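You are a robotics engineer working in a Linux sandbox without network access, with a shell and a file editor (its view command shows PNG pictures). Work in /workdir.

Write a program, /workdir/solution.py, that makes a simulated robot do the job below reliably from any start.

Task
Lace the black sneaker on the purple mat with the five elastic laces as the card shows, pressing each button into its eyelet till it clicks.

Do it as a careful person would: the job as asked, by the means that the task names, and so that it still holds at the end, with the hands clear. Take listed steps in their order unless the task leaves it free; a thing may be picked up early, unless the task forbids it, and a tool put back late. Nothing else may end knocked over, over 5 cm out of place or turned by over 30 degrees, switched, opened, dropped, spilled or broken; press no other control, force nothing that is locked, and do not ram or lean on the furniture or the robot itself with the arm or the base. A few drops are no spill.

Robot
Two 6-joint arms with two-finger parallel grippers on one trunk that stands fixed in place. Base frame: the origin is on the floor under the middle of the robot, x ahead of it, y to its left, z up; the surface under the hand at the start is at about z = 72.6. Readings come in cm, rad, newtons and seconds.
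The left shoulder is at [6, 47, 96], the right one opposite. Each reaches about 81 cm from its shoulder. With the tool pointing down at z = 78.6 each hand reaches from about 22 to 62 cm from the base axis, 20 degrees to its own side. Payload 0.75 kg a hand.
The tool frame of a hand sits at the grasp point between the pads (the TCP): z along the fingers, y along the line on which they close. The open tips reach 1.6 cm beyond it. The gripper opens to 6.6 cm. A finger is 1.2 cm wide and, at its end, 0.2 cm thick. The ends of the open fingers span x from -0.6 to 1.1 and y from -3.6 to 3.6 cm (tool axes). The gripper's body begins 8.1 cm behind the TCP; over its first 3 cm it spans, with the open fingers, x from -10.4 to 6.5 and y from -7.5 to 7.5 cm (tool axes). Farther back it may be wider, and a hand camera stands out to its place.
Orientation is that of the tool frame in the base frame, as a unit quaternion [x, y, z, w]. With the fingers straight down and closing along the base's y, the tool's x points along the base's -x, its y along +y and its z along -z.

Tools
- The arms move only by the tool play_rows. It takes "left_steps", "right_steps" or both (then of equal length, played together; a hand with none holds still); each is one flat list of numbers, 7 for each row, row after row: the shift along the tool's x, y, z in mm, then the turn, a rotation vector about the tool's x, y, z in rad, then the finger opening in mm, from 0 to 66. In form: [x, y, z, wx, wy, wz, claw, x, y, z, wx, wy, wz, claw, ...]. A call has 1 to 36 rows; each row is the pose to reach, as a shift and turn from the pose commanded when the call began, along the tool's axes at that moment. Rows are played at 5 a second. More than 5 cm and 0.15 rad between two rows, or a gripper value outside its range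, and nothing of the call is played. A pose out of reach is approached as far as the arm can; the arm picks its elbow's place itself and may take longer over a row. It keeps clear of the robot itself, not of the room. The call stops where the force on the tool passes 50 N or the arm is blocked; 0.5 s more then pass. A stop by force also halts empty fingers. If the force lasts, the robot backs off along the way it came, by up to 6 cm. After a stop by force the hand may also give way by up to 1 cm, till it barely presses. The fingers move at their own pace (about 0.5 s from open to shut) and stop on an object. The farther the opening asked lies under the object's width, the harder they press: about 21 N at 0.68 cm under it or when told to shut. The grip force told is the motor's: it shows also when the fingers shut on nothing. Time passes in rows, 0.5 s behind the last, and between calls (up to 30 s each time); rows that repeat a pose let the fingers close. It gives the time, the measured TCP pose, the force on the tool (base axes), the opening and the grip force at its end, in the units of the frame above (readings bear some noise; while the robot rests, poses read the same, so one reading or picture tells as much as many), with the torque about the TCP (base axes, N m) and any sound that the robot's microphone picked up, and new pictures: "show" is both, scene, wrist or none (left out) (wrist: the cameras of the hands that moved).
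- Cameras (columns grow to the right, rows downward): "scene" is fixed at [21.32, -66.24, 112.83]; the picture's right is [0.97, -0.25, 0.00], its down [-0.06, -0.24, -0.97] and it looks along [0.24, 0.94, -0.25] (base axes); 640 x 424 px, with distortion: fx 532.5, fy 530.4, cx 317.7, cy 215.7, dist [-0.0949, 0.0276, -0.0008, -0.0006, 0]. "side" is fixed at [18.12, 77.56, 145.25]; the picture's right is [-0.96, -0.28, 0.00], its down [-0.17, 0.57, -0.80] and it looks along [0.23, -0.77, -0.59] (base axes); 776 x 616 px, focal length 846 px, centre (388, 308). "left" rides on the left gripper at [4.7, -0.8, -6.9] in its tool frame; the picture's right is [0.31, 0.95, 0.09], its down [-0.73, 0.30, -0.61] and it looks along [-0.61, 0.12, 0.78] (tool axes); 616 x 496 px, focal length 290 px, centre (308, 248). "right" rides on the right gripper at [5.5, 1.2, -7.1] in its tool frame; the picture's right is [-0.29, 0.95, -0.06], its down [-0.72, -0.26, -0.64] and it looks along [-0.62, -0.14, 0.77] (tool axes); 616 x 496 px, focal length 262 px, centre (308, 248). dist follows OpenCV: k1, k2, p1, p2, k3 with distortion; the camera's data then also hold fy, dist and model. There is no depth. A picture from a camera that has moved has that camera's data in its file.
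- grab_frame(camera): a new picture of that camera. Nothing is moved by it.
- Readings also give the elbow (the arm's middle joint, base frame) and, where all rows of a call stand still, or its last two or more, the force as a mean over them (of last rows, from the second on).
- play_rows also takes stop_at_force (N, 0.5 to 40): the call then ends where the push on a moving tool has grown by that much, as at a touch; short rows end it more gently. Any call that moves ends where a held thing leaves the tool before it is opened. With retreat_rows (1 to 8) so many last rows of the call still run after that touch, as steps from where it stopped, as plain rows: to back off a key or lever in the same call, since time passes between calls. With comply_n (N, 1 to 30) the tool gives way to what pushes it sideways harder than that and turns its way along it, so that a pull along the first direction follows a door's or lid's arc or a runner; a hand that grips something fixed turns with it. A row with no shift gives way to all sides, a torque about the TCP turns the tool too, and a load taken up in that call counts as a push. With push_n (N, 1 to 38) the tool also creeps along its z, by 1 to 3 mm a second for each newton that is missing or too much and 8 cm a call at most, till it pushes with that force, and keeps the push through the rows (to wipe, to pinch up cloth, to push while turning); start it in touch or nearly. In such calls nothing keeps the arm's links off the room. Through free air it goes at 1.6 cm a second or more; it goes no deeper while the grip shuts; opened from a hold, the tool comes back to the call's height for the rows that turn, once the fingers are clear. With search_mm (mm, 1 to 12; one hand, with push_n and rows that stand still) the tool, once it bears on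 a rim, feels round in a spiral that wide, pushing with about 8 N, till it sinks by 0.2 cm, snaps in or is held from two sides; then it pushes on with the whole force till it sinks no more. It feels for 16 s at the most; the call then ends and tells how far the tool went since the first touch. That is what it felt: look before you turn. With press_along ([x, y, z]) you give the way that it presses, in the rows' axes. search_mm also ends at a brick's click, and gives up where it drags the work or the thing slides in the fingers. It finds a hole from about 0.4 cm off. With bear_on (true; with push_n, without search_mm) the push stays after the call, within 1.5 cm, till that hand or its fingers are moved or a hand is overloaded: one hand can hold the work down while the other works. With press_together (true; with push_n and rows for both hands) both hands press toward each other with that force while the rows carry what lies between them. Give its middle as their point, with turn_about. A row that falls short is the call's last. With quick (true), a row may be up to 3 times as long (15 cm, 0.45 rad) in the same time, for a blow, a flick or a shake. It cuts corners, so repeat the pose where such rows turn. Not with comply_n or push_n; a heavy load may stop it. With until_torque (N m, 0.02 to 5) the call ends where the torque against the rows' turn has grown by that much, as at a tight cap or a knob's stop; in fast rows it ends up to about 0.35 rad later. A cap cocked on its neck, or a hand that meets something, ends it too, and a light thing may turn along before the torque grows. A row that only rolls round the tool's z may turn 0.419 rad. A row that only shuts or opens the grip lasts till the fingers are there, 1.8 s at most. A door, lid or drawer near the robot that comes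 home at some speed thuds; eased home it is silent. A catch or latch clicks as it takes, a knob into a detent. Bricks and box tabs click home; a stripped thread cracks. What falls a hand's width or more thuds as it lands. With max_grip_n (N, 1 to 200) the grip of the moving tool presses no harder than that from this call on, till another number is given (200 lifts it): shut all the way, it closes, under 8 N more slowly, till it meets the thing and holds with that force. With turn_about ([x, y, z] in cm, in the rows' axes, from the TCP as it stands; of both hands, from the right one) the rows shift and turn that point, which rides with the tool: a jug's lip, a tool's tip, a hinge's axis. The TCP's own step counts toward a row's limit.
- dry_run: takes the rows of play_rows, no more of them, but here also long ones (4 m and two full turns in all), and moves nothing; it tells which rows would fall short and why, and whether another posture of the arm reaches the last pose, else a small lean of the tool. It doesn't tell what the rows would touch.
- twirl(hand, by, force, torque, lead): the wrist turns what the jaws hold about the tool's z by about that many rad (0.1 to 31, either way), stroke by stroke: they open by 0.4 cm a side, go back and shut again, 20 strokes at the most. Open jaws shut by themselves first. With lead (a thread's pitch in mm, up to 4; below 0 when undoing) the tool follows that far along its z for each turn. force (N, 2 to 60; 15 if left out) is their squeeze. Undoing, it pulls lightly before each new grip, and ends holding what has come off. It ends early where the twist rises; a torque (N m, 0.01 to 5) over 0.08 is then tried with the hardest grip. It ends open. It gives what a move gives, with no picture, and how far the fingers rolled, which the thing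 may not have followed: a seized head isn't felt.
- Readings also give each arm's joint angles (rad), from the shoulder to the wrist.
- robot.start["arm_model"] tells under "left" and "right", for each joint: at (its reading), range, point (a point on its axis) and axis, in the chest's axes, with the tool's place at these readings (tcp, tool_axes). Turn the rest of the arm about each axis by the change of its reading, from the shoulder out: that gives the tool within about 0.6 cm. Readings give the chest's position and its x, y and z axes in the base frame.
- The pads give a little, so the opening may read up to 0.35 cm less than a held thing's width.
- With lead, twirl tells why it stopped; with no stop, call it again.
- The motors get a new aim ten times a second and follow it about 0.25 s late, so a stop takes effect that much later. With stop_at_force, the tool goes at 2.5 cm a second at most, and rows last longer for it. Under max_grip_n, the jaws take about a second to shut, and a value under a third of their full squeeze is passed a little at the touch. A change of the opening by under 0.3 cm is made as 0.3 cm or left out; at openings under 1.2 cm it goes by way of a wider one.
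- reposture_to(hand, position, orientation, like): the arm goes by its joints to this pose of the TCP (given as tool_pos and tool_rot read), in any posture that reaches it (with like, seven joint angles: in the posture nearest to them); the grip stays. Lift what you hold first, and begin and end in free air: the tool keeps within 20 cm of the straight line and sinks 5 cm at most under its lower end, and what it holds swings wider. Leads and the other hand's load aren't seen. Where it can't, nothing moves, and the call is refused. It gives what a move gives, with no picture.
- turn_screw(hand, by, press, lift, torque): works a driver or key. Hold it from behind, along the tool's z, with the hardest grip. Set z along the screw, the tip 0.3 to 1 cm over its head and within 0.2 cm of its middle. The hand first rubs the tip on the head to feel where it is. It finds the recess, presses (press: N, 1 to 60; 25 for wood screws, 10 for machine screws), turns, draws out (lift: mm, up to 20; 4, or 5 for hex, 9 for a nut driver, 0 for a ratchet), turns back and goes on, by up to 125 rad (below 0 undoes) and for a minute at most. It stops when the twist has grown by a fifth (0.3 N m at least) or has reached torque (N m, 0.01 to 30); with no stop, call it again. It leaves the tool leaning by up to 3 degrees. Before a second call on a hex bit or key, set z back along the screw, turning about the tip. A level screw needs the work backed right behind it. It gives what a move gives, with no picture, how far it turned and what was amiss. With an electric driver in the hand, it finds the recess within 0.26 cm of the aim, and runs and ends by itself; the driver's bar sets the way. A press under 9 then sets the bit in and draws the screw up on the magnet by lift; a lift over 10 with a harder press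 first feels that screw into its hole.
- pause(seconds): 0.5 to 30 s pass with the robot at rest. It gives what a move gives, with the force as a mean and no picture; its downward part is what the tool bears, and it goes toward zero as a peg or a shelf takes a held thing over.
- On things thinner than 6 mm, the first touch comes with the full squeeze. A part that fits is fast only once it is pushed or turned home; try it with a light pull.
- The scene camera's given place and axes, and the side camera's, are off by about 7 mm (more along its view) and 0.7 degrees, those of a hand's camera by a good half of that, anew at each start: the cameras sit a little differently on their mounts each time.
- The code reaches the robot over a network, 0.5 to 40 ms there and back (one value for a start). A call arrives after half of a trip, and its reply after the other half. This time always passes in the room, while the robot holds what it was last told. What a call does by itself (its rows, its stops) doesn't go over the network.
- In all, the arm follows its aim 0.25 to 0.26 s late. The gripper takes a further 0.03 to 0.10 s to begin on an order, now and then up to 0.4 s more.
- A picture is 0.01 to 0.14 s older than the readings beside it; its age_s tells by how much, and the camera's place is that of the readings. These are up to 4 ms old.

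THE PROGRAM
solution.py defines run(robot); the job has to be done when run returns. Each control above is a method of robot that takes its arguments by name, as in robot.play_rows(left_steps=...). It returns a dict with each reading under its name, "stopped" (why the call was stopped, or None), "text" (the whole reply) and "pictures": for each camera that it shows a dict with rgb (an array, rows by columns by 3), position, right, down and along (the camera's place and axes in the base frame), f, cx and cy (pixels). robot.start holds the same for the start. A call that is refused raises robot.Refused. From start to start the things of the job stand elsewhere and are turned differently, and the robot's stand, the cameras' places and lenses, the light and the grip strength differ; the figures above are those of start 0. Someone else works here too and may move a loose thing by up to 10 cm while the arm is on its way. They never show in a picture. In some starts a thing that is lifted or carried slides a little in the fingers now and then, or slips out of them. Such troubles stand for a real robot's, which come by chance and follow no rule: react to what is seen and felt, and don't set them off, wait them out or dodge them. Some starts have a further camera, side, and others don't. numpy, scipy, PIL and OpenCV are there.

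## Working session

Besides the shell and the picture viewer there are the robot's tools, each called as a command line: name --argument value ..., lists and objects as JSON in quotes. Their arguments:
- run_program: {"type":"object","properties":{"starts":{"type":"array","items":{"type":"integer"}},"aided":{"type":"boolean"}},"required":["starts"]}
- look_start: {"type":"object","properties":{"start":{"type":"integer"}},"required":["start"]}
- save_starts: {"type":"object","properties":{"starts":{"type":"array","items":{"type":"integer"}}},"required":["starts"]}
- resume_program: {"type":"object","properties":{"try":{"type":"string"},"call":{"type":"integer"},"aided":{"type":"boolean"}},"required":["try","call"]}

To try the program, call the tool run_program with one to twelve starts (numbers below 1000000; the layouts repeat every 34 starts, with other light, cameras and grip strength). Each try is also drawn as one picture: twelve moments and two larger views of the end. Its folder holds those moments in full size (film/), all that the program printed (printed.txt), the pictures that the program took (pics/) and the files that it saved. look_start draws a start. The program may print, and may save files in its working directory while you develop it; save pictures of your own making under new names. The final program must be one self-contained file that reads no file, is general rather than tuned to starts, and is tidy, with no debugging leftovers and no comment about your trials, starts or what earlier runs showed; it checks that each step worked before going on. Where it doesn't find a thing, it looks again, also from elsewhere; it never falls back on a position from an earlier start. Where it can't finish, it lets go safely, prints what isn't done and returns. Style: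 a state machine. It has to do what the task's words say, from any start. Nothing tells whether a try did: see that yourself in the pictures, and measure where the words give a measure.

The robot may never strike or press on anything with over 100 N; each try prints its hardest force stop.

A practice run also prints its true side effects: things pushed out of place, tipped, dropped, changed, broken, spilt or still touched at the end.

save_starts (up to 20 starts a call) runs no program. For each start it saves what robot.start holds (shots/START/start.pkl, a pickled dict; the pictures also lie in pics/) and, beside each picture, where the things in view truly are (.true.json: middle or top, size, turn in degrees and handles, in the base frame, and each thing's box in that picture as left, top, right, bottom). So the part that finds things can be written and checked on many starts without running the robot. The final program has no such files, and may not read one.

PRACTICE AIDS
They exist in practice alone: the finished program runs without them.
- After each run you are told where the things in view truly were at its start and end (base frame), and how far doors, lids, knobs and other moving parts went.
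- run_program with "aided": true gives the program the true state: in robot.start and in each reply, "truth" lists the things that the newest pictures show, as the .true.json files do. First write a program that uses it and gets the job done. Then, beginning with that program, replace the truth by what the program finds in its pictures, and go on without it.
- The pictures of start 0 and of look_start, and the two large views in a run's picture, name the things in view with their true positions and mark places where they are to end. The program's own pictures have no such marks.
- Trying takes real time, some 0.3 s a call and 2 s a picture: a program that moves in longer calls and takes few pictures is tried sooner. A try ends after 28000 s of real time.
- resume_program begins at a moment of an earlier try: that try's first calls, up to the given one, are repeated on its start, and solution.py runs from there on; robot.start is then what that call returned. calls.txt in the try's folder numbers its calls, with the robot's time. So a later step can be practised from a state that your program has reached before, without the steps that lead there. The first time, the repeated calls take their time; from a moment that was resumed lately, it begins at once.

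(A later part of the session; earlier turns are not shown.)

```bash
cd /workdir && cat src/50_postures.py; cat tools/v.py
```

```text
# ---------------------------------------------------------------- choosing postures

def grip_frame(lean):
    """Where a button is to sit in the tool frame when its stud leans by this angle toward the camera."""
    axes = about_y(lean)
    return frame(axes, np.array([TIP_X + 0.11, 0, TIP_Z]) - (HEAD_HALF - 0.2 - 0.39 * np.sin(lean)) * axes[:, 2])


def jut(held):
    """How far a button's head stands out beyond the fingertips."""
    return HEAD_HALF - carry(inverse(held), CORNER)[2]


def lean_of(held):
    return np.arctan2(held[0, 2], held[2, 2])


def well_held(held):
    """Whether a button sits on the pads so that it can be pushed into an eyelet."""
    on_pads = 0.05 < jut(held) < 0.58 and -0.03 < carry(inverse(held), CORNER)[0] < 0.47 and abs(held[1, 3]) < 0.13
    return on_pads and 0.15 < lean_of(held) < 0.75


def lifted(button, height):
    return button @ frame(None, [0, 0, -height])


def strain(q):
    """How near a posture is to a stretched arm, a straight wrist or the end of a joint."""
    near = [(1.15 - q[2]) / 0.15, (0.55 - q[4]) / 0.15, (abs(q[3]) - 2.6) / 0.3, *(0.12 - np.minimum(q - JOINT_LOW, JOINT_HIGH - q)) / 0.06]
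    return np.sum(np.maximum(near, 0) ** 2)


def rolls_round(start, goal):
    """Whether the hand has to roll the long way round between two postures."""
    return abs(goal[3] + goal[5] - start[3] - start[5]) > 4.7


def best_posture(hand, choices):
    """Among (cost, tool pose, label), the one with the least cost and strain, as (total, joints, label)."""
    found = [(cost + strain(q) + lack(body_room(pose), 2.2, 0.4) + 10 * rolls_round(hand.q, q), q, label)
             for cost, pose, label in choices for q in hand.chain.postures(pose) if q[4] > 0]
    if not found:
        raise Setback(f'the {hand.name} hand cannot reach the place')
    return min(found, key=lambda f: f[0])


def leaned(pose, most):
    """Choices of tool poses that lean by up to so much about the fingertips."""
    nip = frame(None, NIP)
    ticks = np.linspace(-most, most, 5)
    return [((a * a + b * b) / 0.1 ** 2, pose @ nip @ frame(spin([a, b, 0])) @ inverse(nip), None) for a in ticks for b in ticks]


def posture_near(hand, pose, most=0.3):
    """A posture for this tool pose that leans by up to so much, or by more where it must."""
    return best_posture(hand, leaned(pose, most) + [(cost + 20, *rest) for cost, *rest in leaned(pose, 0.5)])[1]


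def pointing(place, azimuth, tilt, camera_side):
    return frame(axes_along(heading(azimuth, tilt), camera_side), place) @ frame(None, -NIP)


def stance(hand, place, inward, tilt, camera_side=(-1, 0.3, -0.5)):
    """The posture with the fingertips at place, pointing inward by so much from ahead; y counts toward the hand's own side."""
    mirror = np.array([1, hand.side, 1])
    return posture_near(hand, pointing(mirror * place, -hand.side * inward, tilt, mirror * camera_side))


def finger_room(tool, points, gap):
    """The free space between these points and the fingers."""
    x, y, z = carry(inverse(tool), points).T
    back = TIP_Z - z
    return np.max([-back, x - 0.91 - 0.2 * back, (-0.08 - 0.36 * back - x) / 1.06, (abs(y) - gap / 2 - 0.16 - 0.44 * back) / 1.09], axis=0).min()


def shoe_room(tool, shoe):
    """The free space between a hand's body and the shoe, the table, or what stands behind the heel."""
    x, y, z = carry(inverse(shoe) @ tool, BALLS[2:, :3]).T
    off_shoe = np.hypot(np.maximum(abs(y) - 3.5, 0), np.maximum(z - np.minimum(5, 3.8 + 0.3 * x), 0))
    return (np.min([off_shoe, z + 1.5, 16 - x], axis=0) - BALLS[2:, 3]).min()


def body_room(tool):
    """The free space between a hand and the edge of the robot's own deck."""
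    x, _, z = (carry(tool, BALLS[:, :3]) - DECK_EDGE).T
    return (np.hypot(np.maximum(x, 0), np.maximum(z, 0)) + np.minimum(np.maximum(x, z), 0) - BALLS[:, 3]).min()


def lack(room, wanted, scale):
    return (max(wanted - room, 0) / scale) ** 2


def seat_for(hand, held, k, laced, partner=None):
    """How a hand best puts its button into eyelet k, clear of the partner's tool: the cost, and the button's pose in the shoe's frame."""
    heads = np.vstack([carry(seat(n), HEAD[::2]) for n in laced]) if laced else None
    choices = []
    for yaw, tilt in itertools.product(np.arange(-0.6, 1.21, 0.15), (0, 0.06, 0.12, 0.18, -0.08)):
        pose = seat(k) @ frame(about_z(hand.side * yaw) @ about_y(-tilt), STUD_END) @ frame(None, -STUD_END)
        tool = pose @ inverse(held)
        cost = (yaw / 0.7) ** 2 + (tilt / 0.07) ** 2 + (lack(finger_room(tool, heads, 1.5), 0.45, 0.12) if laced else 0)
        cost += 0 if partner is None else lack(room_between(tool, partner), 2.4, 0.5)
        choices.append((cost, hand.shoe @ lifted(pose, 1.0) @ inverse(held), pose))
    cost, _, pose = best_posture(hand, choices)
    return cost, pose


def waiting_pose(hand, k, colour, partner, button):
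    """Where a hand waits beside eyelet k, clear of the partner's tool that holds the other button; all in the shoe's frame."""
    choices = []
    for out, ahead, up in itertools.product((-0.4, 0.4, 1.2), (-1.2, 0, 1.2), (2.6, 3.4)):
        place = EYELETS[k] + [ahead, hand.side * out, up + 0.3 * ahead]
        stretch = lack(SPAN[colour] - np.linalg.norm(place - button[:3, 3]), 0, 0.9) + (3.4 - up) / 2
        for inward, tilt, roll in itertools.product(np.arange(1.2, 2.3, 0.25), (0.6, 0.8, 1.0, 1.2), (-0.5, 0, 0.5)):
            tool = pointing(place, -hand.side * inward, tilt, [-1, 0, roll])
            cost = (stretch + lack(room_between(tool, partner), 2.5, 0.5) + lack(shoe_room(tool, np.eye(4)), 1.5, 0.5)
                    + tilt ** 2 + roll ** 2)
            choices.append((cost, hand.shoe @ tool, tool))
    return best_posture(hand, sorted(choices, key=lambda c: c[0])[:300])[2]


def vantage(tools, points):
    """The shift of the hands from these tool poses that gives their cameras the best sight of the points."""
    around = 1.5 * np.array([[1, 0, 0], [-1, 0, 0], [0, 1, 0], [0, -1, 0]])

    def cost(shift):
        views = [copy.copy(hand.view).place(shifted(tool, shift), hand.camera_fix) for hand, tool in tools.items()]
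        for view, hand in zip(views, tools):
            view.gap, view.screens = max(hand.opening, 2 * HEAD_RADIUS), []
        return sum(1 - view.clear(points[:, None] + around).mean() for view in views) + 0.03 * np.linalg.norm(shift)

    return min(np.array(list(itertools.product((-8, -6, -4, -2, 0), (-2, 0, 2, 4), (4.0, 6.5, 9)))), key=cost)


def likeliest_hole(misses):
    """Where to aim next, beside the hole as it is seen, after the stud has met the rim at these places."""
    ticks = np.arange(-0.6, 0.61, 0.05)
    places = np.array(list(itertools.product(ticks, ticks)))

    def enters(spots):
        return 0.4 - 0.4 * np.tanh((np.linalg.norm(places - spots[:, None], axis=-1) - 0.15) / 0.08)

    belief = (1 + np.sum((places / [0.15, 0.13]) ** 2, axis=1)) ** -2.5
    belief *= np.prod(1 - enters(np.reshape(misses, (-1, 2))), axis=0)
    return places[np.argmax(enters(places) @ belief)]


"""v.py run r k cols hand:i ... : crops round the fingertips"""
exec(open('/workdir/tools/show.py').read())
log=load(sys.argv[1]); r,k,cols=map(int,sys.argv[2:5]); ims=[]
for a in sys.argv[5:]:
    h={'l':'left','r':'right','s':'scene','d':'side'}[a[0]]; i=int(a[1:])
    while h not in log[i][2]['pictures']: i-=1
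    if a[0] in 'sd' or r==0:
        im=pic(log,i,h)['rgb']
        if r: im=cv2.resize(im,None,fx=2*r*k/im.shape[1],fy=2*r*k/im.shape[1],interpolation=cv2.INTER_AREA)
        cv2.putText(im,a,(4,14),0,0.5,(255,255,0)); ims.append(im); continue
    H=view_at(log,i,h); v=H.view
    ims.append(crop(v,v.project(carry(H.pose,[0.4,0,2.0])),r,k,label=a[0]+str(i),gain=1.2))
grid(ims,cols,'/workdir/view/a.png')
```

```bash
cd /workdir && python3 tools/v.py 035_start208 80 2 4 r208 r227 r233 r234 r235 r238 r239 r245 r247 r248 r249 r250 r251 r252 r259 r265
```

```text
(no output)
```

View /workdir/view/a.png

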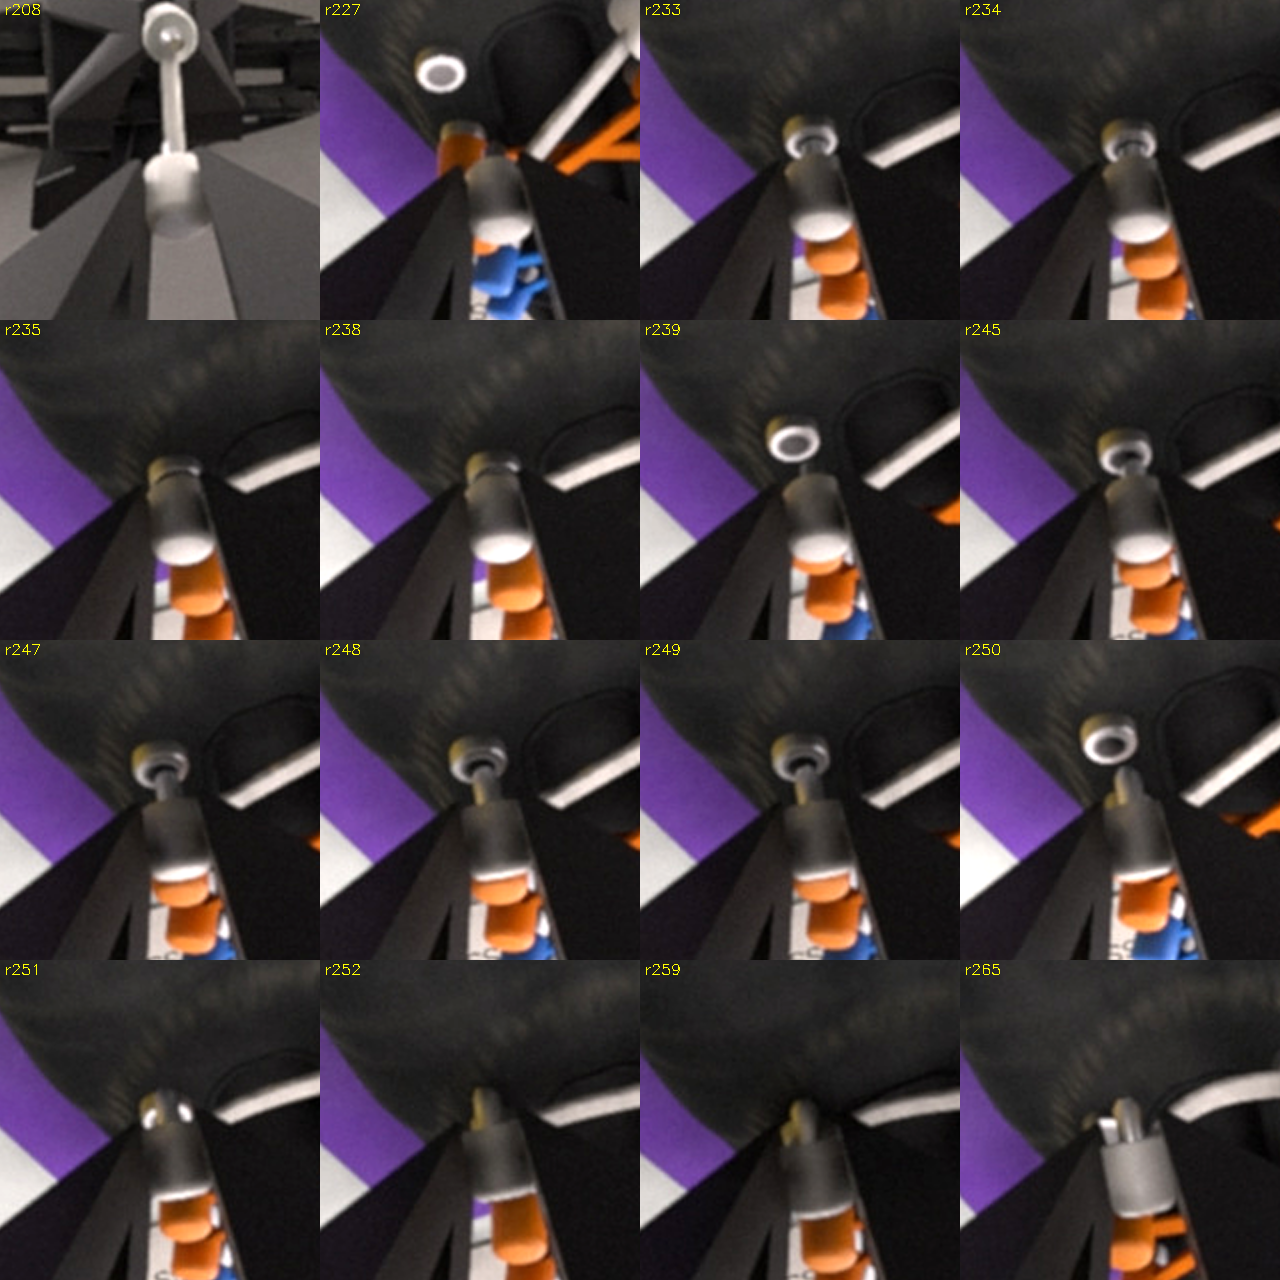

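```bash
cd /workdir && cat src/40_find.py
```

```text
# ---------------------------------------------------------------- finding things

# How a band on the block differs from the wood beside it, in log red, green and blue.
BAND_ON_WOOD = {'white': [0.07, 0.27, 0.55], 'orange': [0.02, -0.33, -0.9], 'blue': [-1.05, -0.3, 0.45]}


def search_block(view, middle, radius, slots, azimuths, cell=0.175):
    """Where the block lies around middle: its frame, the match from 0 to 1 and the colour in each slot.

    slots: for each slot the colours that it may hold, with None for an empty one.
    """
    ticks = np.arange(-radius - 10, radius + 10, cell)
    ground = middle + np.stack(np.meshgrid(ticks, ticks, [0.0]), axis=-1)[:, :, 0]
    uv = view.project(ground).astype(np.float32)
    plan = cv2.remap(np.log(view.rgb.astype(np.float32) + 12), uv[..., 0], uv[..., 1], cv2.INTER_LINEAR)
    plan[~view.clear(ground)] = 0
    bright = np.log(np.percentile(view.rgb[..., 0], 90) + 12)
    length, flank, half = round(4.2 / cell), round(1.4 / cell), (len(ticks) - 1) / 2
    within = np.hypot(ticks, ticks[:, None]) < radius
    best = (-1.0, None, None)
    for azimuth in azimuths:
        turn = cv2.getRotationMatrix2D((half, half), np.degrees(azimuth), 1)
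        strips = cv2.blur(cv2.warpAffine(plan, turn, plan.shape[:2]), (2, length))
        red, green, blue = np.moveaxis(strips, -1, 0)
        not_wood = (4 * np.maximum(0.3 - (red - blue), 0) + 4 * np.maximum(0.1 - (green - blue), 0)
                    + 2 * np.maximum(bright - 0.6 - red, 0))
        match = {}
        for colour in set().union(*slots):
            sides = []
            for way in (flank, -flank):
                change = strips - np.roll(strips, way, axis=1)
                if colour is None:
                    value = 0.45 - np.linalg.norm(change, axis=-1)
                else:
                    sign = np.float32(BAND_ON_WOOD[colour])
                    part = change @ sign / (sign @ sign)
                    value = np.minimum(part, 1) - np.linalg.norm(change - part[..., None] * sign, axis=-1) / np.linalg.norm(sign)
                sides.append(value - np.roll(not_wood, way, axis=1))
            match[colour] = cv2.blur(cv2.dilate(np.maximum(np.minimum(*sides), 0), np.ones((1, 5))), (3, 1))
        values = [np.array([np.roll(match[c], -round(x / cell), axis=1) for c in colours]) for x, colours in zip(SLOTS, slots)]
        total = sum(v.max(axis=0) for v in values) * within / len(slots)
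        row, column = np.unravel_index(total.argmax(), total.shape)
        if total[row, column] > best[0]:
            spot = middle + np.r_[(cv2.invertAffineTransform(turn) @ [column, row, 1] - half) * cell, 0]
            best = (total[row, column], frame(about_z(azimuth), spot),
                    [colours[v[:, row, column].argmax()] for v, colours in zip(values, slots)])
    return best[1], best[0], best[2]


def stand(slot, colour, end):
    """The frame of a button in the block, in the block's frame; end is 1 on the left and -1 on the right."""
    return frame(axes_along(-UP, [0, 1, 0]), [SLOTS[slot], end * SPAN[colour] / 2, 0])


def fit_block(views, guess, colours, taken, sigma):
    """The pose of the block from the outlines of its buttons and holes; also which of them were seen well."""
    marks = [(view, slot, end) for view in views for slot in range(len(SLOTS)) for end in (1, -1)]
    parts = [(view, 'hole' if slot in taken else ON_WOOD[colours[slot]],
              carry(stand(slot, colours[slot], end), HOLE if slot in taken else HEAD)) for view, slot, end in marks]
    depth = np.median(np.maximum(views[-1].depth(carry(guess, SLOTS[:, None] * [1, 0, 0])), 8))
    reaches = np.maximum(np.array([0.25, 0.18, 0.12, 0.08, 0, 0]) * views[-1].f / depth, [3, 3, 3, 2, 2, 2])
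    starts = [guess, climb(outline_score(parts, guess, 0.25), guess, np.minimum(sigma, [0.6, 0.6, 0.9, 0.035, 0.035, 0.06]))]
    fit = max((fit_outlines(parts, pose, sigma, reaches, guess) for pose in starts), key=lambda f: f.support.sum())
    fit.seen = [(slot, end) for (view, slot, end), support in zip(marks, fit.support) if view is views[-1] and support > 0.5]
    return fit


def climb(score, pose, sigma, rounds=5, count=400):
    """Search near pose for the best score, by ever closer random tries along and about its axes."""
    random = np.random.default_rng(0)
    sigma = np.asarray(sigma, float)
    mean, spread = np.zeros(6), sigma
    for _ in range(rounds):
        tries = mean + spread * random.standard_normal((count, 6))
        poses = np.tile(np.eye(4), (count, 1, 1))
        poses[:, :3, :3], poses[:, :3, 3] = spin(tries[:, 3:]), tries[:, :3]
        values = score(pose @ poses) - 0.004 * ((tries / sigma) ** 2).sum(axis=1)
        best = tries[np.argsort(-values)[:count // 20]]
        mean, spread = best.mean(axis=0), 1.2 * best.std(axis=0) + 0.03 * sigma
    return pose @ frame(spin(mean[3:]), mean[:3])


def outline_score(parts, pose, width, mask=None):
    """A function that tells for poses near pose how well the parts' outlines lie on edges."""
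    rims = []
    for view, layer, points in parts:
        rim, normals = view.outline(carry(pose, points), 4.0)
        seen = view.clear(rim) if mask is None else mask(view, rim)
        pixels = max(1.2, width * view.f / view.depth(rim).mean())
        rims.append((view, layer, carry(inverse(pose), rim[seen]), pixels * normals[seen]))
    count = max(1, sum(len(r[2]) for r in rims))

    def score(poses):
        total = np.zeros(len(poses))
        for view, layer, rim, outward in rims:
            uv = view.project(carry_all(poses, rim))
            total += np.tanh(view.fall(layer, uv - outward, uv + outward) / (25 if layer == 'any' else 60)).sum(axis=1)
        return total / count
    return score


def find_rings(view):
    """Places in the picture of dark discs inside a bright rim."""
    grey = cv2.resize(view.rgb.min(axis=2), None, fx=2, fy=2, interpolation=cv2.INTER_CUBIC)
    grey = cv2.GaussianBlur(grey, (0, 0), 0.8)
    seen = []
    for level in np.geomspace(30, 230, 18):
        contours, tree = cv2.findContours((grey > level).astype(np.uint8), cv2.RETR_CCOMP, cv2.CHAIN_APPROX_NONE)
        for k, contour in enumerate(contours):
            if tree[0, k, 3] >= 0 and 8 <= len(contour) <= 200:
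                m = cv2.moments(contour)
                box = np.sqrt(max(m['mu20'] * m['mu02'] - m['mu11'] ** 2, 0))
                if m['m00'] > 6 and m['m00'] ** 2 > 0.96 * 4 * np.pi * box > 5 * (m['mu20'] + m['mu02']):
                    seen.append([m['m10'] / m['m00'] / 2 - 0.25, m['m01'] / m['m00'] / 2 - 0.25])
    seen = np.reshape(seen, (-1, 2))
    return seen[(np.linalg.norm(seen[:, None] - seen, axis=-1) < 1.2).sum(axis=1) >= 3]


def seat(k):
    """The frame of a button that sits in eyelet k, in the shoe's frame; its x points to the toe."""
    return frame(axes_along(-EYELET_AXES[k], [-1, 0, 0]), EYELETS[k] + HEAD_HALF * EYELET_AXES[k])


def shoe_marks(view, pose, laced):
    """The eyelets that face the camera and the buttons in the shoe, as (eyelet, layer, points)."""
    marks, eye = [], carry(inverse(pose), view.eye)
    for k in range(len(EYELETS)):
        facing = unit(eye - EYELETS[k]) @ EYELET_AXES[k]
        if k not in laced and any(behind(eye, EYELETS[k], seat(n)[:3, 3], 0.7) for n in laced):
            continue
        if k in laced and facing > 0:
            marks.append((k, laced[k], carry(seat(k), HEAD)))
        elif facing > 0.3:
            marks.append((k, 'hole', carry(seat(k), HOLE)))
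    return marks


def search_shoe(view, guess, laced, reach, turn):
    """Poses of the shoe near guess at which its eyelets and buttons meet rings and colours."""
    scale = view.f / max(view.depth(carry(guess, EYELETS)).mean(), 8.0)
    free = np.full(view.rgb.shape[:2], 255, np.uint8)
    rings = np.round(find_rings(view)).astype(int).clip(0, np.array(free.shape[::-1]) - 1)
    free[rings[:, 1], rings[:, 0]] = 0
    view.layers['ring'] = np.exp(-(cv2.distanceTransform(free, cv2.DIST_L2, 5) / (0.45 * scale)) ** 2)
    for colour in set(laced.values()):
        tinted = np.clip(view.layer(colour) / 25 - (4 if colour == 'white' else 0.6), 0, 1)
        view.layers['spot ' + colour] = (cv2.GaussianBlur(tinted, (0, 0), 0.3 * scale)
                                         - 0.7 * cv2.GaussianBlur(tinted, (0, 0), 1.0 * scale)) * 1.5
    spots = [('spot ' + laced[k], seat(k)[:3, 3]) if k in laced else ('ring', EYELETS[k]) for k in range(len(EYELETS))]

    def score(poses):
        return sum(view.sample(layer, view.project(carry_all(poses, point[None])), 0.0)[:, 0] for layer, point in spots) / len(spots)

    ticks = np.arange(-reach, reach + 0.01, 0.45)
    shifts = np.array(list(itertools.product(ticks, ticks, (-1.0, 0, 1.0) if reach > 3 else (0,))))
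    middle = frame(None, EYELETS.mean(axis=0))
    found = []
    for angle in np.arange(-turn, turn + 0.001, 0.1):
        poses = np.tile(guess @ middle @ frame(about_z(angle)) @ inverse(middle), (len(shifts), 1, 1))
        poses[:, :3, 3] += shifts
        values = score(poses)
        found += [(values[k], poses[k]) for k in np.argsort(-values)[:12]]
    picks = []
    for _, pose in sorted(found, key=lambda f: -f[0]):
        apart = [np.linalg.norm(view.project(carry(pose, EYELETS)) - view.project(carry(p, EYELETS)), axis=1).mean() for p in picks]
        if len(picks) < 4 and min(apart, default=np.inf) > scale:
            picks.append(pose)
    return [climb(lambda poses: score(poses @ inverse(middle)), pose @ middle, [0.4, 0.4, 0.8, 0.03, 0.03, 0.05]) @ inverse(middle)
            for pose in picks]


def fit_shoe(views, guess, laced, sigma, loose=0.15):
    """The pose of the shoe from the outlines of its eyelets and buttons; also which of them were seen well."""
    middle = frame(None, EYELETS.mean(axis=0))
    marks = [(view, *mark) for view in views for mark in shoe_marks(view, guess, laced)]
    parts = [(view, layer, points - middle[:3, 3]) for view, _, layer, points in marks]
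    pose = guess @ middle
    if loose:
        pose = climb(outline_score(parts, pose, 0.12), pose, np.minimum(sigma, loose * np.array([1, 1, 1.5, 0.1, 0.1, 0.1])))
    fit = fit_outlines(parts, pose, sigma, (2.5, 2, 1.5, 1.5), guess @ middle)
    fit.pose = fit.pose @ inverse(middle)
    fit.seen = sorted({k for (view, k, _, _), support in zip(marks, fit.support) if view is views[-1] and support > 0.6})
    fit.missed = sorted({k for (_, k, _, _), support, count in zip(marks, fit.support, fit.counts) if count >= 10 and support < 0.35})
    fit.score = np.sum((fit.support - 0.45) * np.minimum(fit.counts / 12, 1) * (fit.counts >= 4))
    return fit


def find_shoe(view, guess, laced, reach, turn):
    """The best fit of the shoe near guess; its lead tells how much better it is than any that takes one eyelet for another."""
    def fit_at(pose):
        fit = fit_shoe([view], pose, laced, min(1.0, reach / 3) * np.array([1, 1, 1, 0.08, 0.08, 0.1]))
        fit.score -= 0.5 * (shoe_gap(fit.pose, guess) / reach) ** 2
        return fit

    fits = [fit_at(pose) for pose in [guess, *search_shoe(view, guess, laced, reach, turn)]]
    best = max(fits, key=lambda fit: fit.score)
    row = (EYELETS[4] - EYELETS[0] + EYELETS[9] - EYELETS[5]) / 8
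    fits += [fit_at(best.pose @ frame(None, shift)) for shift in (row, -row)]
    best = max(fits, key=lambda fit: fit.score)
    spots = view.project(carry(best.pose, EYELETS))
    pitch = np.linalg.norm(spots[4] - spots[0]) / 4
    rivals = [fit.score for fit in fits if np.median(np.linalg.norm(view.project(carry(fit.pose, EYELETS)) - spots, axis=1)) > pitch / 2]
    best.lead = best.score - max(rivals, default=0)
    return best


def shoe_gap(a, b):
    """How far the eyelets lie apart at two poses of the shoe."""
    return np.linalg.norm(carry(a, EYELETS) - carry(b, EYELETS), axis=1).mean()


def scan(view, score, pose, reach, count=6):
    """The best poses, each apart from the others, among shifts of pose across and along the line of sight."""
    axes = axes_along(pose[:3, 3] - view.eye)
    ticks = np.arange(-reach, reach + 0.001, 0.1)
    shifts = np.array(list(itertools.product(ticks, ticks, (-reach / 2, 0, reach / 2))))
    poses = np.tile(pose, (len(shifts), 1, 1))
    poses[:, :3, 3] += shifts @ axes.T
    values, best = score(poses) - 0.05 * (shifts[:, :2] ** 2).sum(axis=1) / reach ** 2, []
    while len(best) < count and values.max() > -np.inf:
        best.append(values.argmax())
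        values[np.linalg.norm(shifts[:, :2] - shifts[best[-1], :2], axis=1) < 0.3] = -np.inf
    return poses[best]


def fit_hanging(view, colour, guess, reach):
    """The pose of a button that hangs on its band with the stud up; of two buttons it is the lower."""
    poses = [pose for layer in sorted({colour, IN_AIR[colour][0]})
             for pose in scan(view, outline_score([(view, layer, HEAD)], guess, 0.15), guess, reach)]
    parts = [(view, layer, HEAD) for layer in IN_AIR[colour]]

    def score(fit):
        shift = fit.pose[:3, 3] - guess[:3, 3]
        return fit.support.mean() - 0.1 * shift @ shift / reach ** 2 - 0.03 * shift[2]

    return max((fit_outlines(parts, pose, [1, 1, 1, 0.05, 0.05, 0.01], (4, 3, 2, 2, 1.5)) for pose in poses), key=score)


def fit_standing(view, colour, upright, play=0.05):
    """The pose of a button whose stud sticks in an eyelet, where it may lean and has so much play along it; also how well it is seen."""
    foot = frame(None, [0, 0, HEAD_HALF + 0.45])
    parts = [(view, colour, HEAD - foot[:3, 3])]
    pose, sigma = upright @ foot, [0.045, 0.045, play, 0.15, 0.15, 0.002]
    fit = fit_outlines(parts, climb(outline_score(parts, pose, 0.12), pose, sigma), sigma, (3, 2, 2, 1.5), pose)
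    return fit.pose @ inverse(foot), fit.support[0]


def fit_held(views, colour, guess, swivel):
    """The pose in the tool frame of a button between the fingers, which may have slid, and swivelled so far, from guess.

    Also gives how well its head is seen. The button keeps its place from picture to picture, the ground behind it does not.
    """
    views = [view.in_hand() for view in views]
    last = views[-1]
    last.gap, last.screens = 2 * HEAD_RADIUS, []
    way = unit(unit(np.cross([0, 1, 0], guess[:3, 3] - last.eye)) + guess[:3, 2])
    slips = np.array(list(itertools.product(np.arange(-0.5, 0.501, 0.025), np.arange(-0.175, 0.18, 0.035))))
    shifts = slips[:, :1] * way + (slips[:, 1:] - guess[1, 3]) * [0, 1, 0]

    def evidence(rim, normals, layer, scale):
        uv = last.project(rim + shifts[:, None])
        return np.mean([np.tanh(view.fall(layer, uv - 1.2 * normals, uv + 1.2 * normals) / scale) for view in views], axis=0)

    found = []
    for angle in np.arange(-swivel, swivel + 0.001, 0.05):
        pose = guess @ frame(about_y(angle))
        rim, normals = last.outline(carry(pose, HEAD))
        seen = last.clear(rim)
        head = np.mean([evidence(rim[seen], normals[seen], layer, 60) for layer in IN_AIR[colour]], axis=0).sum(axis=1) / max(seen.sum(), 1)
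        cover = cv2.convexHull(last.project(carry(pose, 1.1 * HEAD)).astype(np.float32))
        rim, normals = last.outline(carry(pose, STUD), 1.5)
        seen = last.clear(rim) & [cv2.pointPolygonTest(cover, (float(u), float(v)), False) < 0 for u, v in last.project(rim)]
        stud = (evidence(rim[seen], normals[seen], 'any', 30) - 0.35).sum(axis=1) * 0.02
        score = head + stud - 0.12 * abs(slips[:, 0]) - 2 * slips[:, 1] ** 2 - 0.3 * min(abs(angle), 0.3)
        best = score.argmax()
        found.append((score[best], shifted(pose, shifts[best]), head[best]))
    return max(found, key=lambda f: f[0])[1:]
```

```bash
cd /workdir && sed -n 1,140p src/30_vision.py; cat tools/show.py | head -60
```

```text
# ---------------------------------------------------------------- shapes

def turned(profile, count=24):
    """Points of a body that is round about z, from (radius, height) pairs."""
    a = np.linspace(0, 2 * np.pi, count, endpoint=False)
    return np.array([[r * np.cos(t), r * np.sin(t), z] for r, z in profile for t in a])


def finger_corners(gap, side, length):
    """The wedge at a finger's end, in the tool frame."""
    return np.array([[x, side * (gap / 2 + y), TIP_Z - back] for back in (0, length)
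                     for x in (-0.08 - 0.36 * back, 0.91 + 0.20 * back) for y in (0.097 * back, 0.16 + 0.44 * back)])


TIP_X, TIP_Z = 0.415, 1.48

# A button's frame sits in the middle of its head; z points along the stud.
HEAD_RADIUS, HEAD_HALF, STUD_LENGTH = 0.55, 0.6, 0.62
STUD_END = np.array([0, 0, HEAD_HALF + STUD_LENGTH])
STUD = turned([(0.21, 0.6), (0.21, 1.17), (0.11, 1.3)], 16)
HEAD = turned([(0.36, -0.60), (0.49, -0.545), (0.55, -0.41), (0.55, 0.6)], 32)

# Middles and outward axes of the eyelets' faces: the left row from the toe up, then the right row.
# The shoe's frame has x toward the heel and z up.
EYELETS = np.array([[-5.447, 2.115, 1.998], [-3.605, 2.312, 2.538], [-1.673, 2.427, 3.146], [0.160, 2.479, 3.701],
                    [2.157, 2.587, 4.135], [-5.411, -1.896, 1.979], [-3.475, -2.086, 2.544], [-1.692, -2.200, 3.077],
                    [0.133, -2.250, 3.585], [2.127, -2.314, 4.024]])
EYELET_AXES = unit([[-0.180, 0.136, 0.974], [-0.176, 0.192, 0.965], [-0.153, 0.296, 0.943], [-0.128, 0.445, 0.886],
                    [-0.110, 0.553, 0.826], [-0.157, -0.175, 0.972], [-0.147, -0.258, 0.955], [-0.118, -0.376, 0.919],
                    [-0.086, -0.553, 0.828], [-0.104, -0.645, 0.757]])
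HOLE = turned([(0.265, HEAD_HALF)])

# The block's frame lies in the middle of its buttons' heads, with x along its row of slots and z up.
SLOTS = 3.5 * np.arange(-2, 3)
SPAN = {'white': 4.2, 'orange': 5.1, 'blue': 5.43}

# Mixes of red, green and blue in which a button is brighter than whatever lies around it.
TINTS = {'blue': [-1.0, 0.7, 0.3], 'orange': [1.0, -0.2, -0.8], 'redder than wood': [1.0, -1.2, -0.2]}
ON_WOOD = {'blue': 'blue', 'orange': 'redder than wood', 'white': 'white'}
IN_AIR = {'blue': ['blue', 'any'], 'orange': ['orange', 'any'], 'white': ['any']}


# ---------------------------------------------------------------- pictures

def behind(eye, points, middle, radius):
    """Which points a ball hides from the eye."""
    along = unit(points - eye) @ (middle - eye)
    return (along > 0) & (along < np.linalg.norm(points - eye, axis=-1)) & (np.sum((middle - eye) ** 2) - along ** 2 < radius ** 2)


class View:
    """A hand camera's picture, placed by the arm's readings."""

    def __init__(self, picture, hand):
        self.rgb = picture['rgb']
        self.f, self.centre = picture['f'], np.array([picture['cx'], picture['cy']])
        self.gap = hand.gap
        axes = Rotation.from_matrix(np.column_stack([picture['right'], picture['down'], picture['along']])).as_matrix()
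        self.mount = inverse(hand.pose) @ frame(axes, picture['position'])
        self.layers, self.screens = {}, []
        self.place(hand.pose, hand.camera_fix)

    def place(self, tool, camera_fix):
        self.tool, self.camera_fix = tool, camera_fix
        self.pose = tool @ camera_fix @ self.mount
        self.eye = self.pose[:3, 3]
        return self

    def in_hand(self, camera_fix=None):
        """The same picture, placed in the tool's frame."""
        return copy.copy(self).place(np.eye(4), self.camera_fix if camera_fix is None else camera_fix)

    def bare(self):
        """The same picture without its screens."""
        view = copy.copy(self)
        view.screens = []
        return view

    def layer(self, name):
        if name not in self.layers:
            rgb = self.rgb.astype(np.float32)
            if name in TINTS:
                image = rgb @ np.float32(TINTS[name])
            elif name in (0, 1, 2):
                image = rgb[..., name]
            else:
                image = rgb.min(axis=2) if name == 'white' else -rgb.max(axis=2) if name == 'dark' else -rgb.mean(axis=2)
            self.layers[name] = cv2.GaussianBlur(image, (0, 0), 0.7)
        return self.layers[name]

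    def depth(self, points):
        return (np.asarray(points) - self.eye) @ self.pose[:3, 2]

    def project(self, points):
        p = (np.asarray(points) - self.eye) @ self.pose[:3, :3]
        return p[..., :2] / np.maximum(p[..., 2:], 0.5) * self.f + self.centre

    def ray(self, uv):
        uv = (np.asarray(uv, float) - self.centre) / self.f
        return unit(np.concatenate([uv, np.ones_like(uv[..., :1])], axis=-1) @ self.pose[:3, :3].T)

    def at_height(self, uv, z):
        ray = self.ray(uv)
        return self.eye + ray * ((z - self.eye[2]) / np.minimum(ray[..., 2], -0.05))[..., None]

    def sample(self, name, uv, outside=None):
        mode = {'mode': 'nearest'} if outside is None else {'cval': outside}
        return map_coordinates(self.layer(name), [uv[..., 1], uv[..., 0]], order=1, **mode)

    def fall(self, name, inner, outer):
        """By how much a layer falls from inner to outer; 'any' counts every change of colour."""
        if name == 'any':
            return np.sqrt(sum(self.fall(channel, inner, outer) ** 2 for channel in range(3)) / 2)
        return self.sample(name, inner) - self.sample(name, outer)

    def inside(self, points, margin=3):
        uv = self.project(points)
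        size = np.array(self.rgb.shape[1::-1])
        return (self.depth(points) > 2) & np.all((uv > margin) & (uv < size - 1 - margin), axis=-1)

    def clear(self, points, margin=0.06):
        """Which points are in the picture and not behind the hand's own fingers or the screens (balls in the tool frame)."""
        back = inverse(self.tool)
        eye, ends = carry(back, self.eye), carry(back, points)
        seen = self.inside(points)
        for side in (-1, 1):
            walls = np.array([[0, 0, 1], [1, 0, 0.20], [-1, 0, 0.36], [0, -side, -0.097], [0, side, 0.44]])
            limits = walls @ [0, side * self.gap / 2, TIP_Z] + np.array([0, 0.91, 0.08, 0, 0.16]) + margin
            rate = (ends - eye) @ walls.T
            part = (limits - walls @ eye) / np.where(abs(rate) < 1e-9, 1e-9, rate)
            enter = np.where(rate < 0, part, 0).max(axis=-1)
            leave = np.where(rate >= 0, part, 1).min(axis=-1)
            seen &= enter >= np.minimum(leave, 1)
        for middle, radius in self.screens:
            seen &= ~behind(eye, ends, middle, radius)
        return seen

    def outline(self, points, spacing=2.5):
        """Points along the outline of a convex body, and the outward directions there in the picture."""
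        uv = self.project(points)
exec(open('/workdir/tools/lib.py').read())
from plot import grid
def load(run): return pickle.load(open(f'/workdir/runs/{run}/log.pkl','rb'))
def pic(log,i,h):
    p=dict(log[i][2]['pictures'][h])
    if p['rgb'].ndim<3: p['rgb']=np.ascontiguousarray(cv2.imdecode(p['rgb'],1)[...,::-1])
    return p
def view_at(log,i,h,fix=None):
    H=Hand(h,log[0][2])
    for j in range(i+1): H.read(log[j][2])
    if fix is not None: H.camera_fix=fix
    H.view=View(pic(log,i,h),H); return H
def fixof(run,h): return pickle.loads(pickle.load(open(f'/workdir/runs/{run}/states.pkl','rb'))[-1][2])[3][h=='right']['camera_fix']
def camfix(log,h,idx=(0,1,2)): return find_camera_fix([view_at(log,i,h).view for i in idx])[0]
def crop(view,centre,r,k,bodies=(),label='',gain=1.0):
    c=np.round(centre).astype(int)
    M=np.array([[k,0,(r-c[0]+0.5)*k-0.5],[0,k,(r-c[1]+0.5)*k-0.5]],float)
    im=cv2.warpAffine(np.clip(view.rgb*float(gain),0,255).astype(np.uint8),M,(2*r*k,2*r*k),flags=cv2.INTER_CUBIC)
    for pts,col in bodies:
        uv=view.project(pts)*k+M[:,2]
        cv2.polylines(im,[np.round(cv2.convexHull(uv.astype(np.float32))*16).astype(np.int32)],True,col,1,cv2.LINE_AA,4)
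    cv2.putText(im,label,(4,14),0,0.5,(255,255,0)); return im
def trace(log,h):
    """per call: (i, q, q_cmd, tau, pose, cmd)"""
    H=Hand(h,log[0][2]); cmd=H.pose; out=[]
    for i,(name,kw,rep) in enumerate(log):
        if not i: continue
        if h+'_steps' in kw and name=='play_rows':
            r=np.array(kw[h+'_steps'][-7:]); cmd=cmd@frame(spin(r[3:6]),r[:3]/10)
        if name=='reposture_to' and kw['hand']==h: cmd=frame(Rotation.from_quat(kw['orientation']).as_matrix(),kw['position'])
        if h+'_tool_pos' not in rep: continue
        H.read(rep); P=H.chain.postures(cmd)
        qc=min(P,key=lambda q:abs(q-H.q).sum()) if P else H.q*np.nan; J=H.chain.jacobian(H.q)
        out.append((i,H.q,qc,J[:3].T@H.force/100+J[3:].T@np.array(rep[h+'_wrist_torque']),H.pose,cmd))
    return out
def snap(run,call):
    S=[s for s in pickle.load(open(f'/workdir/runs/{run}/states.pkl','rb')) if s[0]<=call][-1]; _,job,rig,hands=pickle.loads(S[2]); return job,dict(zip(('left','right'),hands))
```

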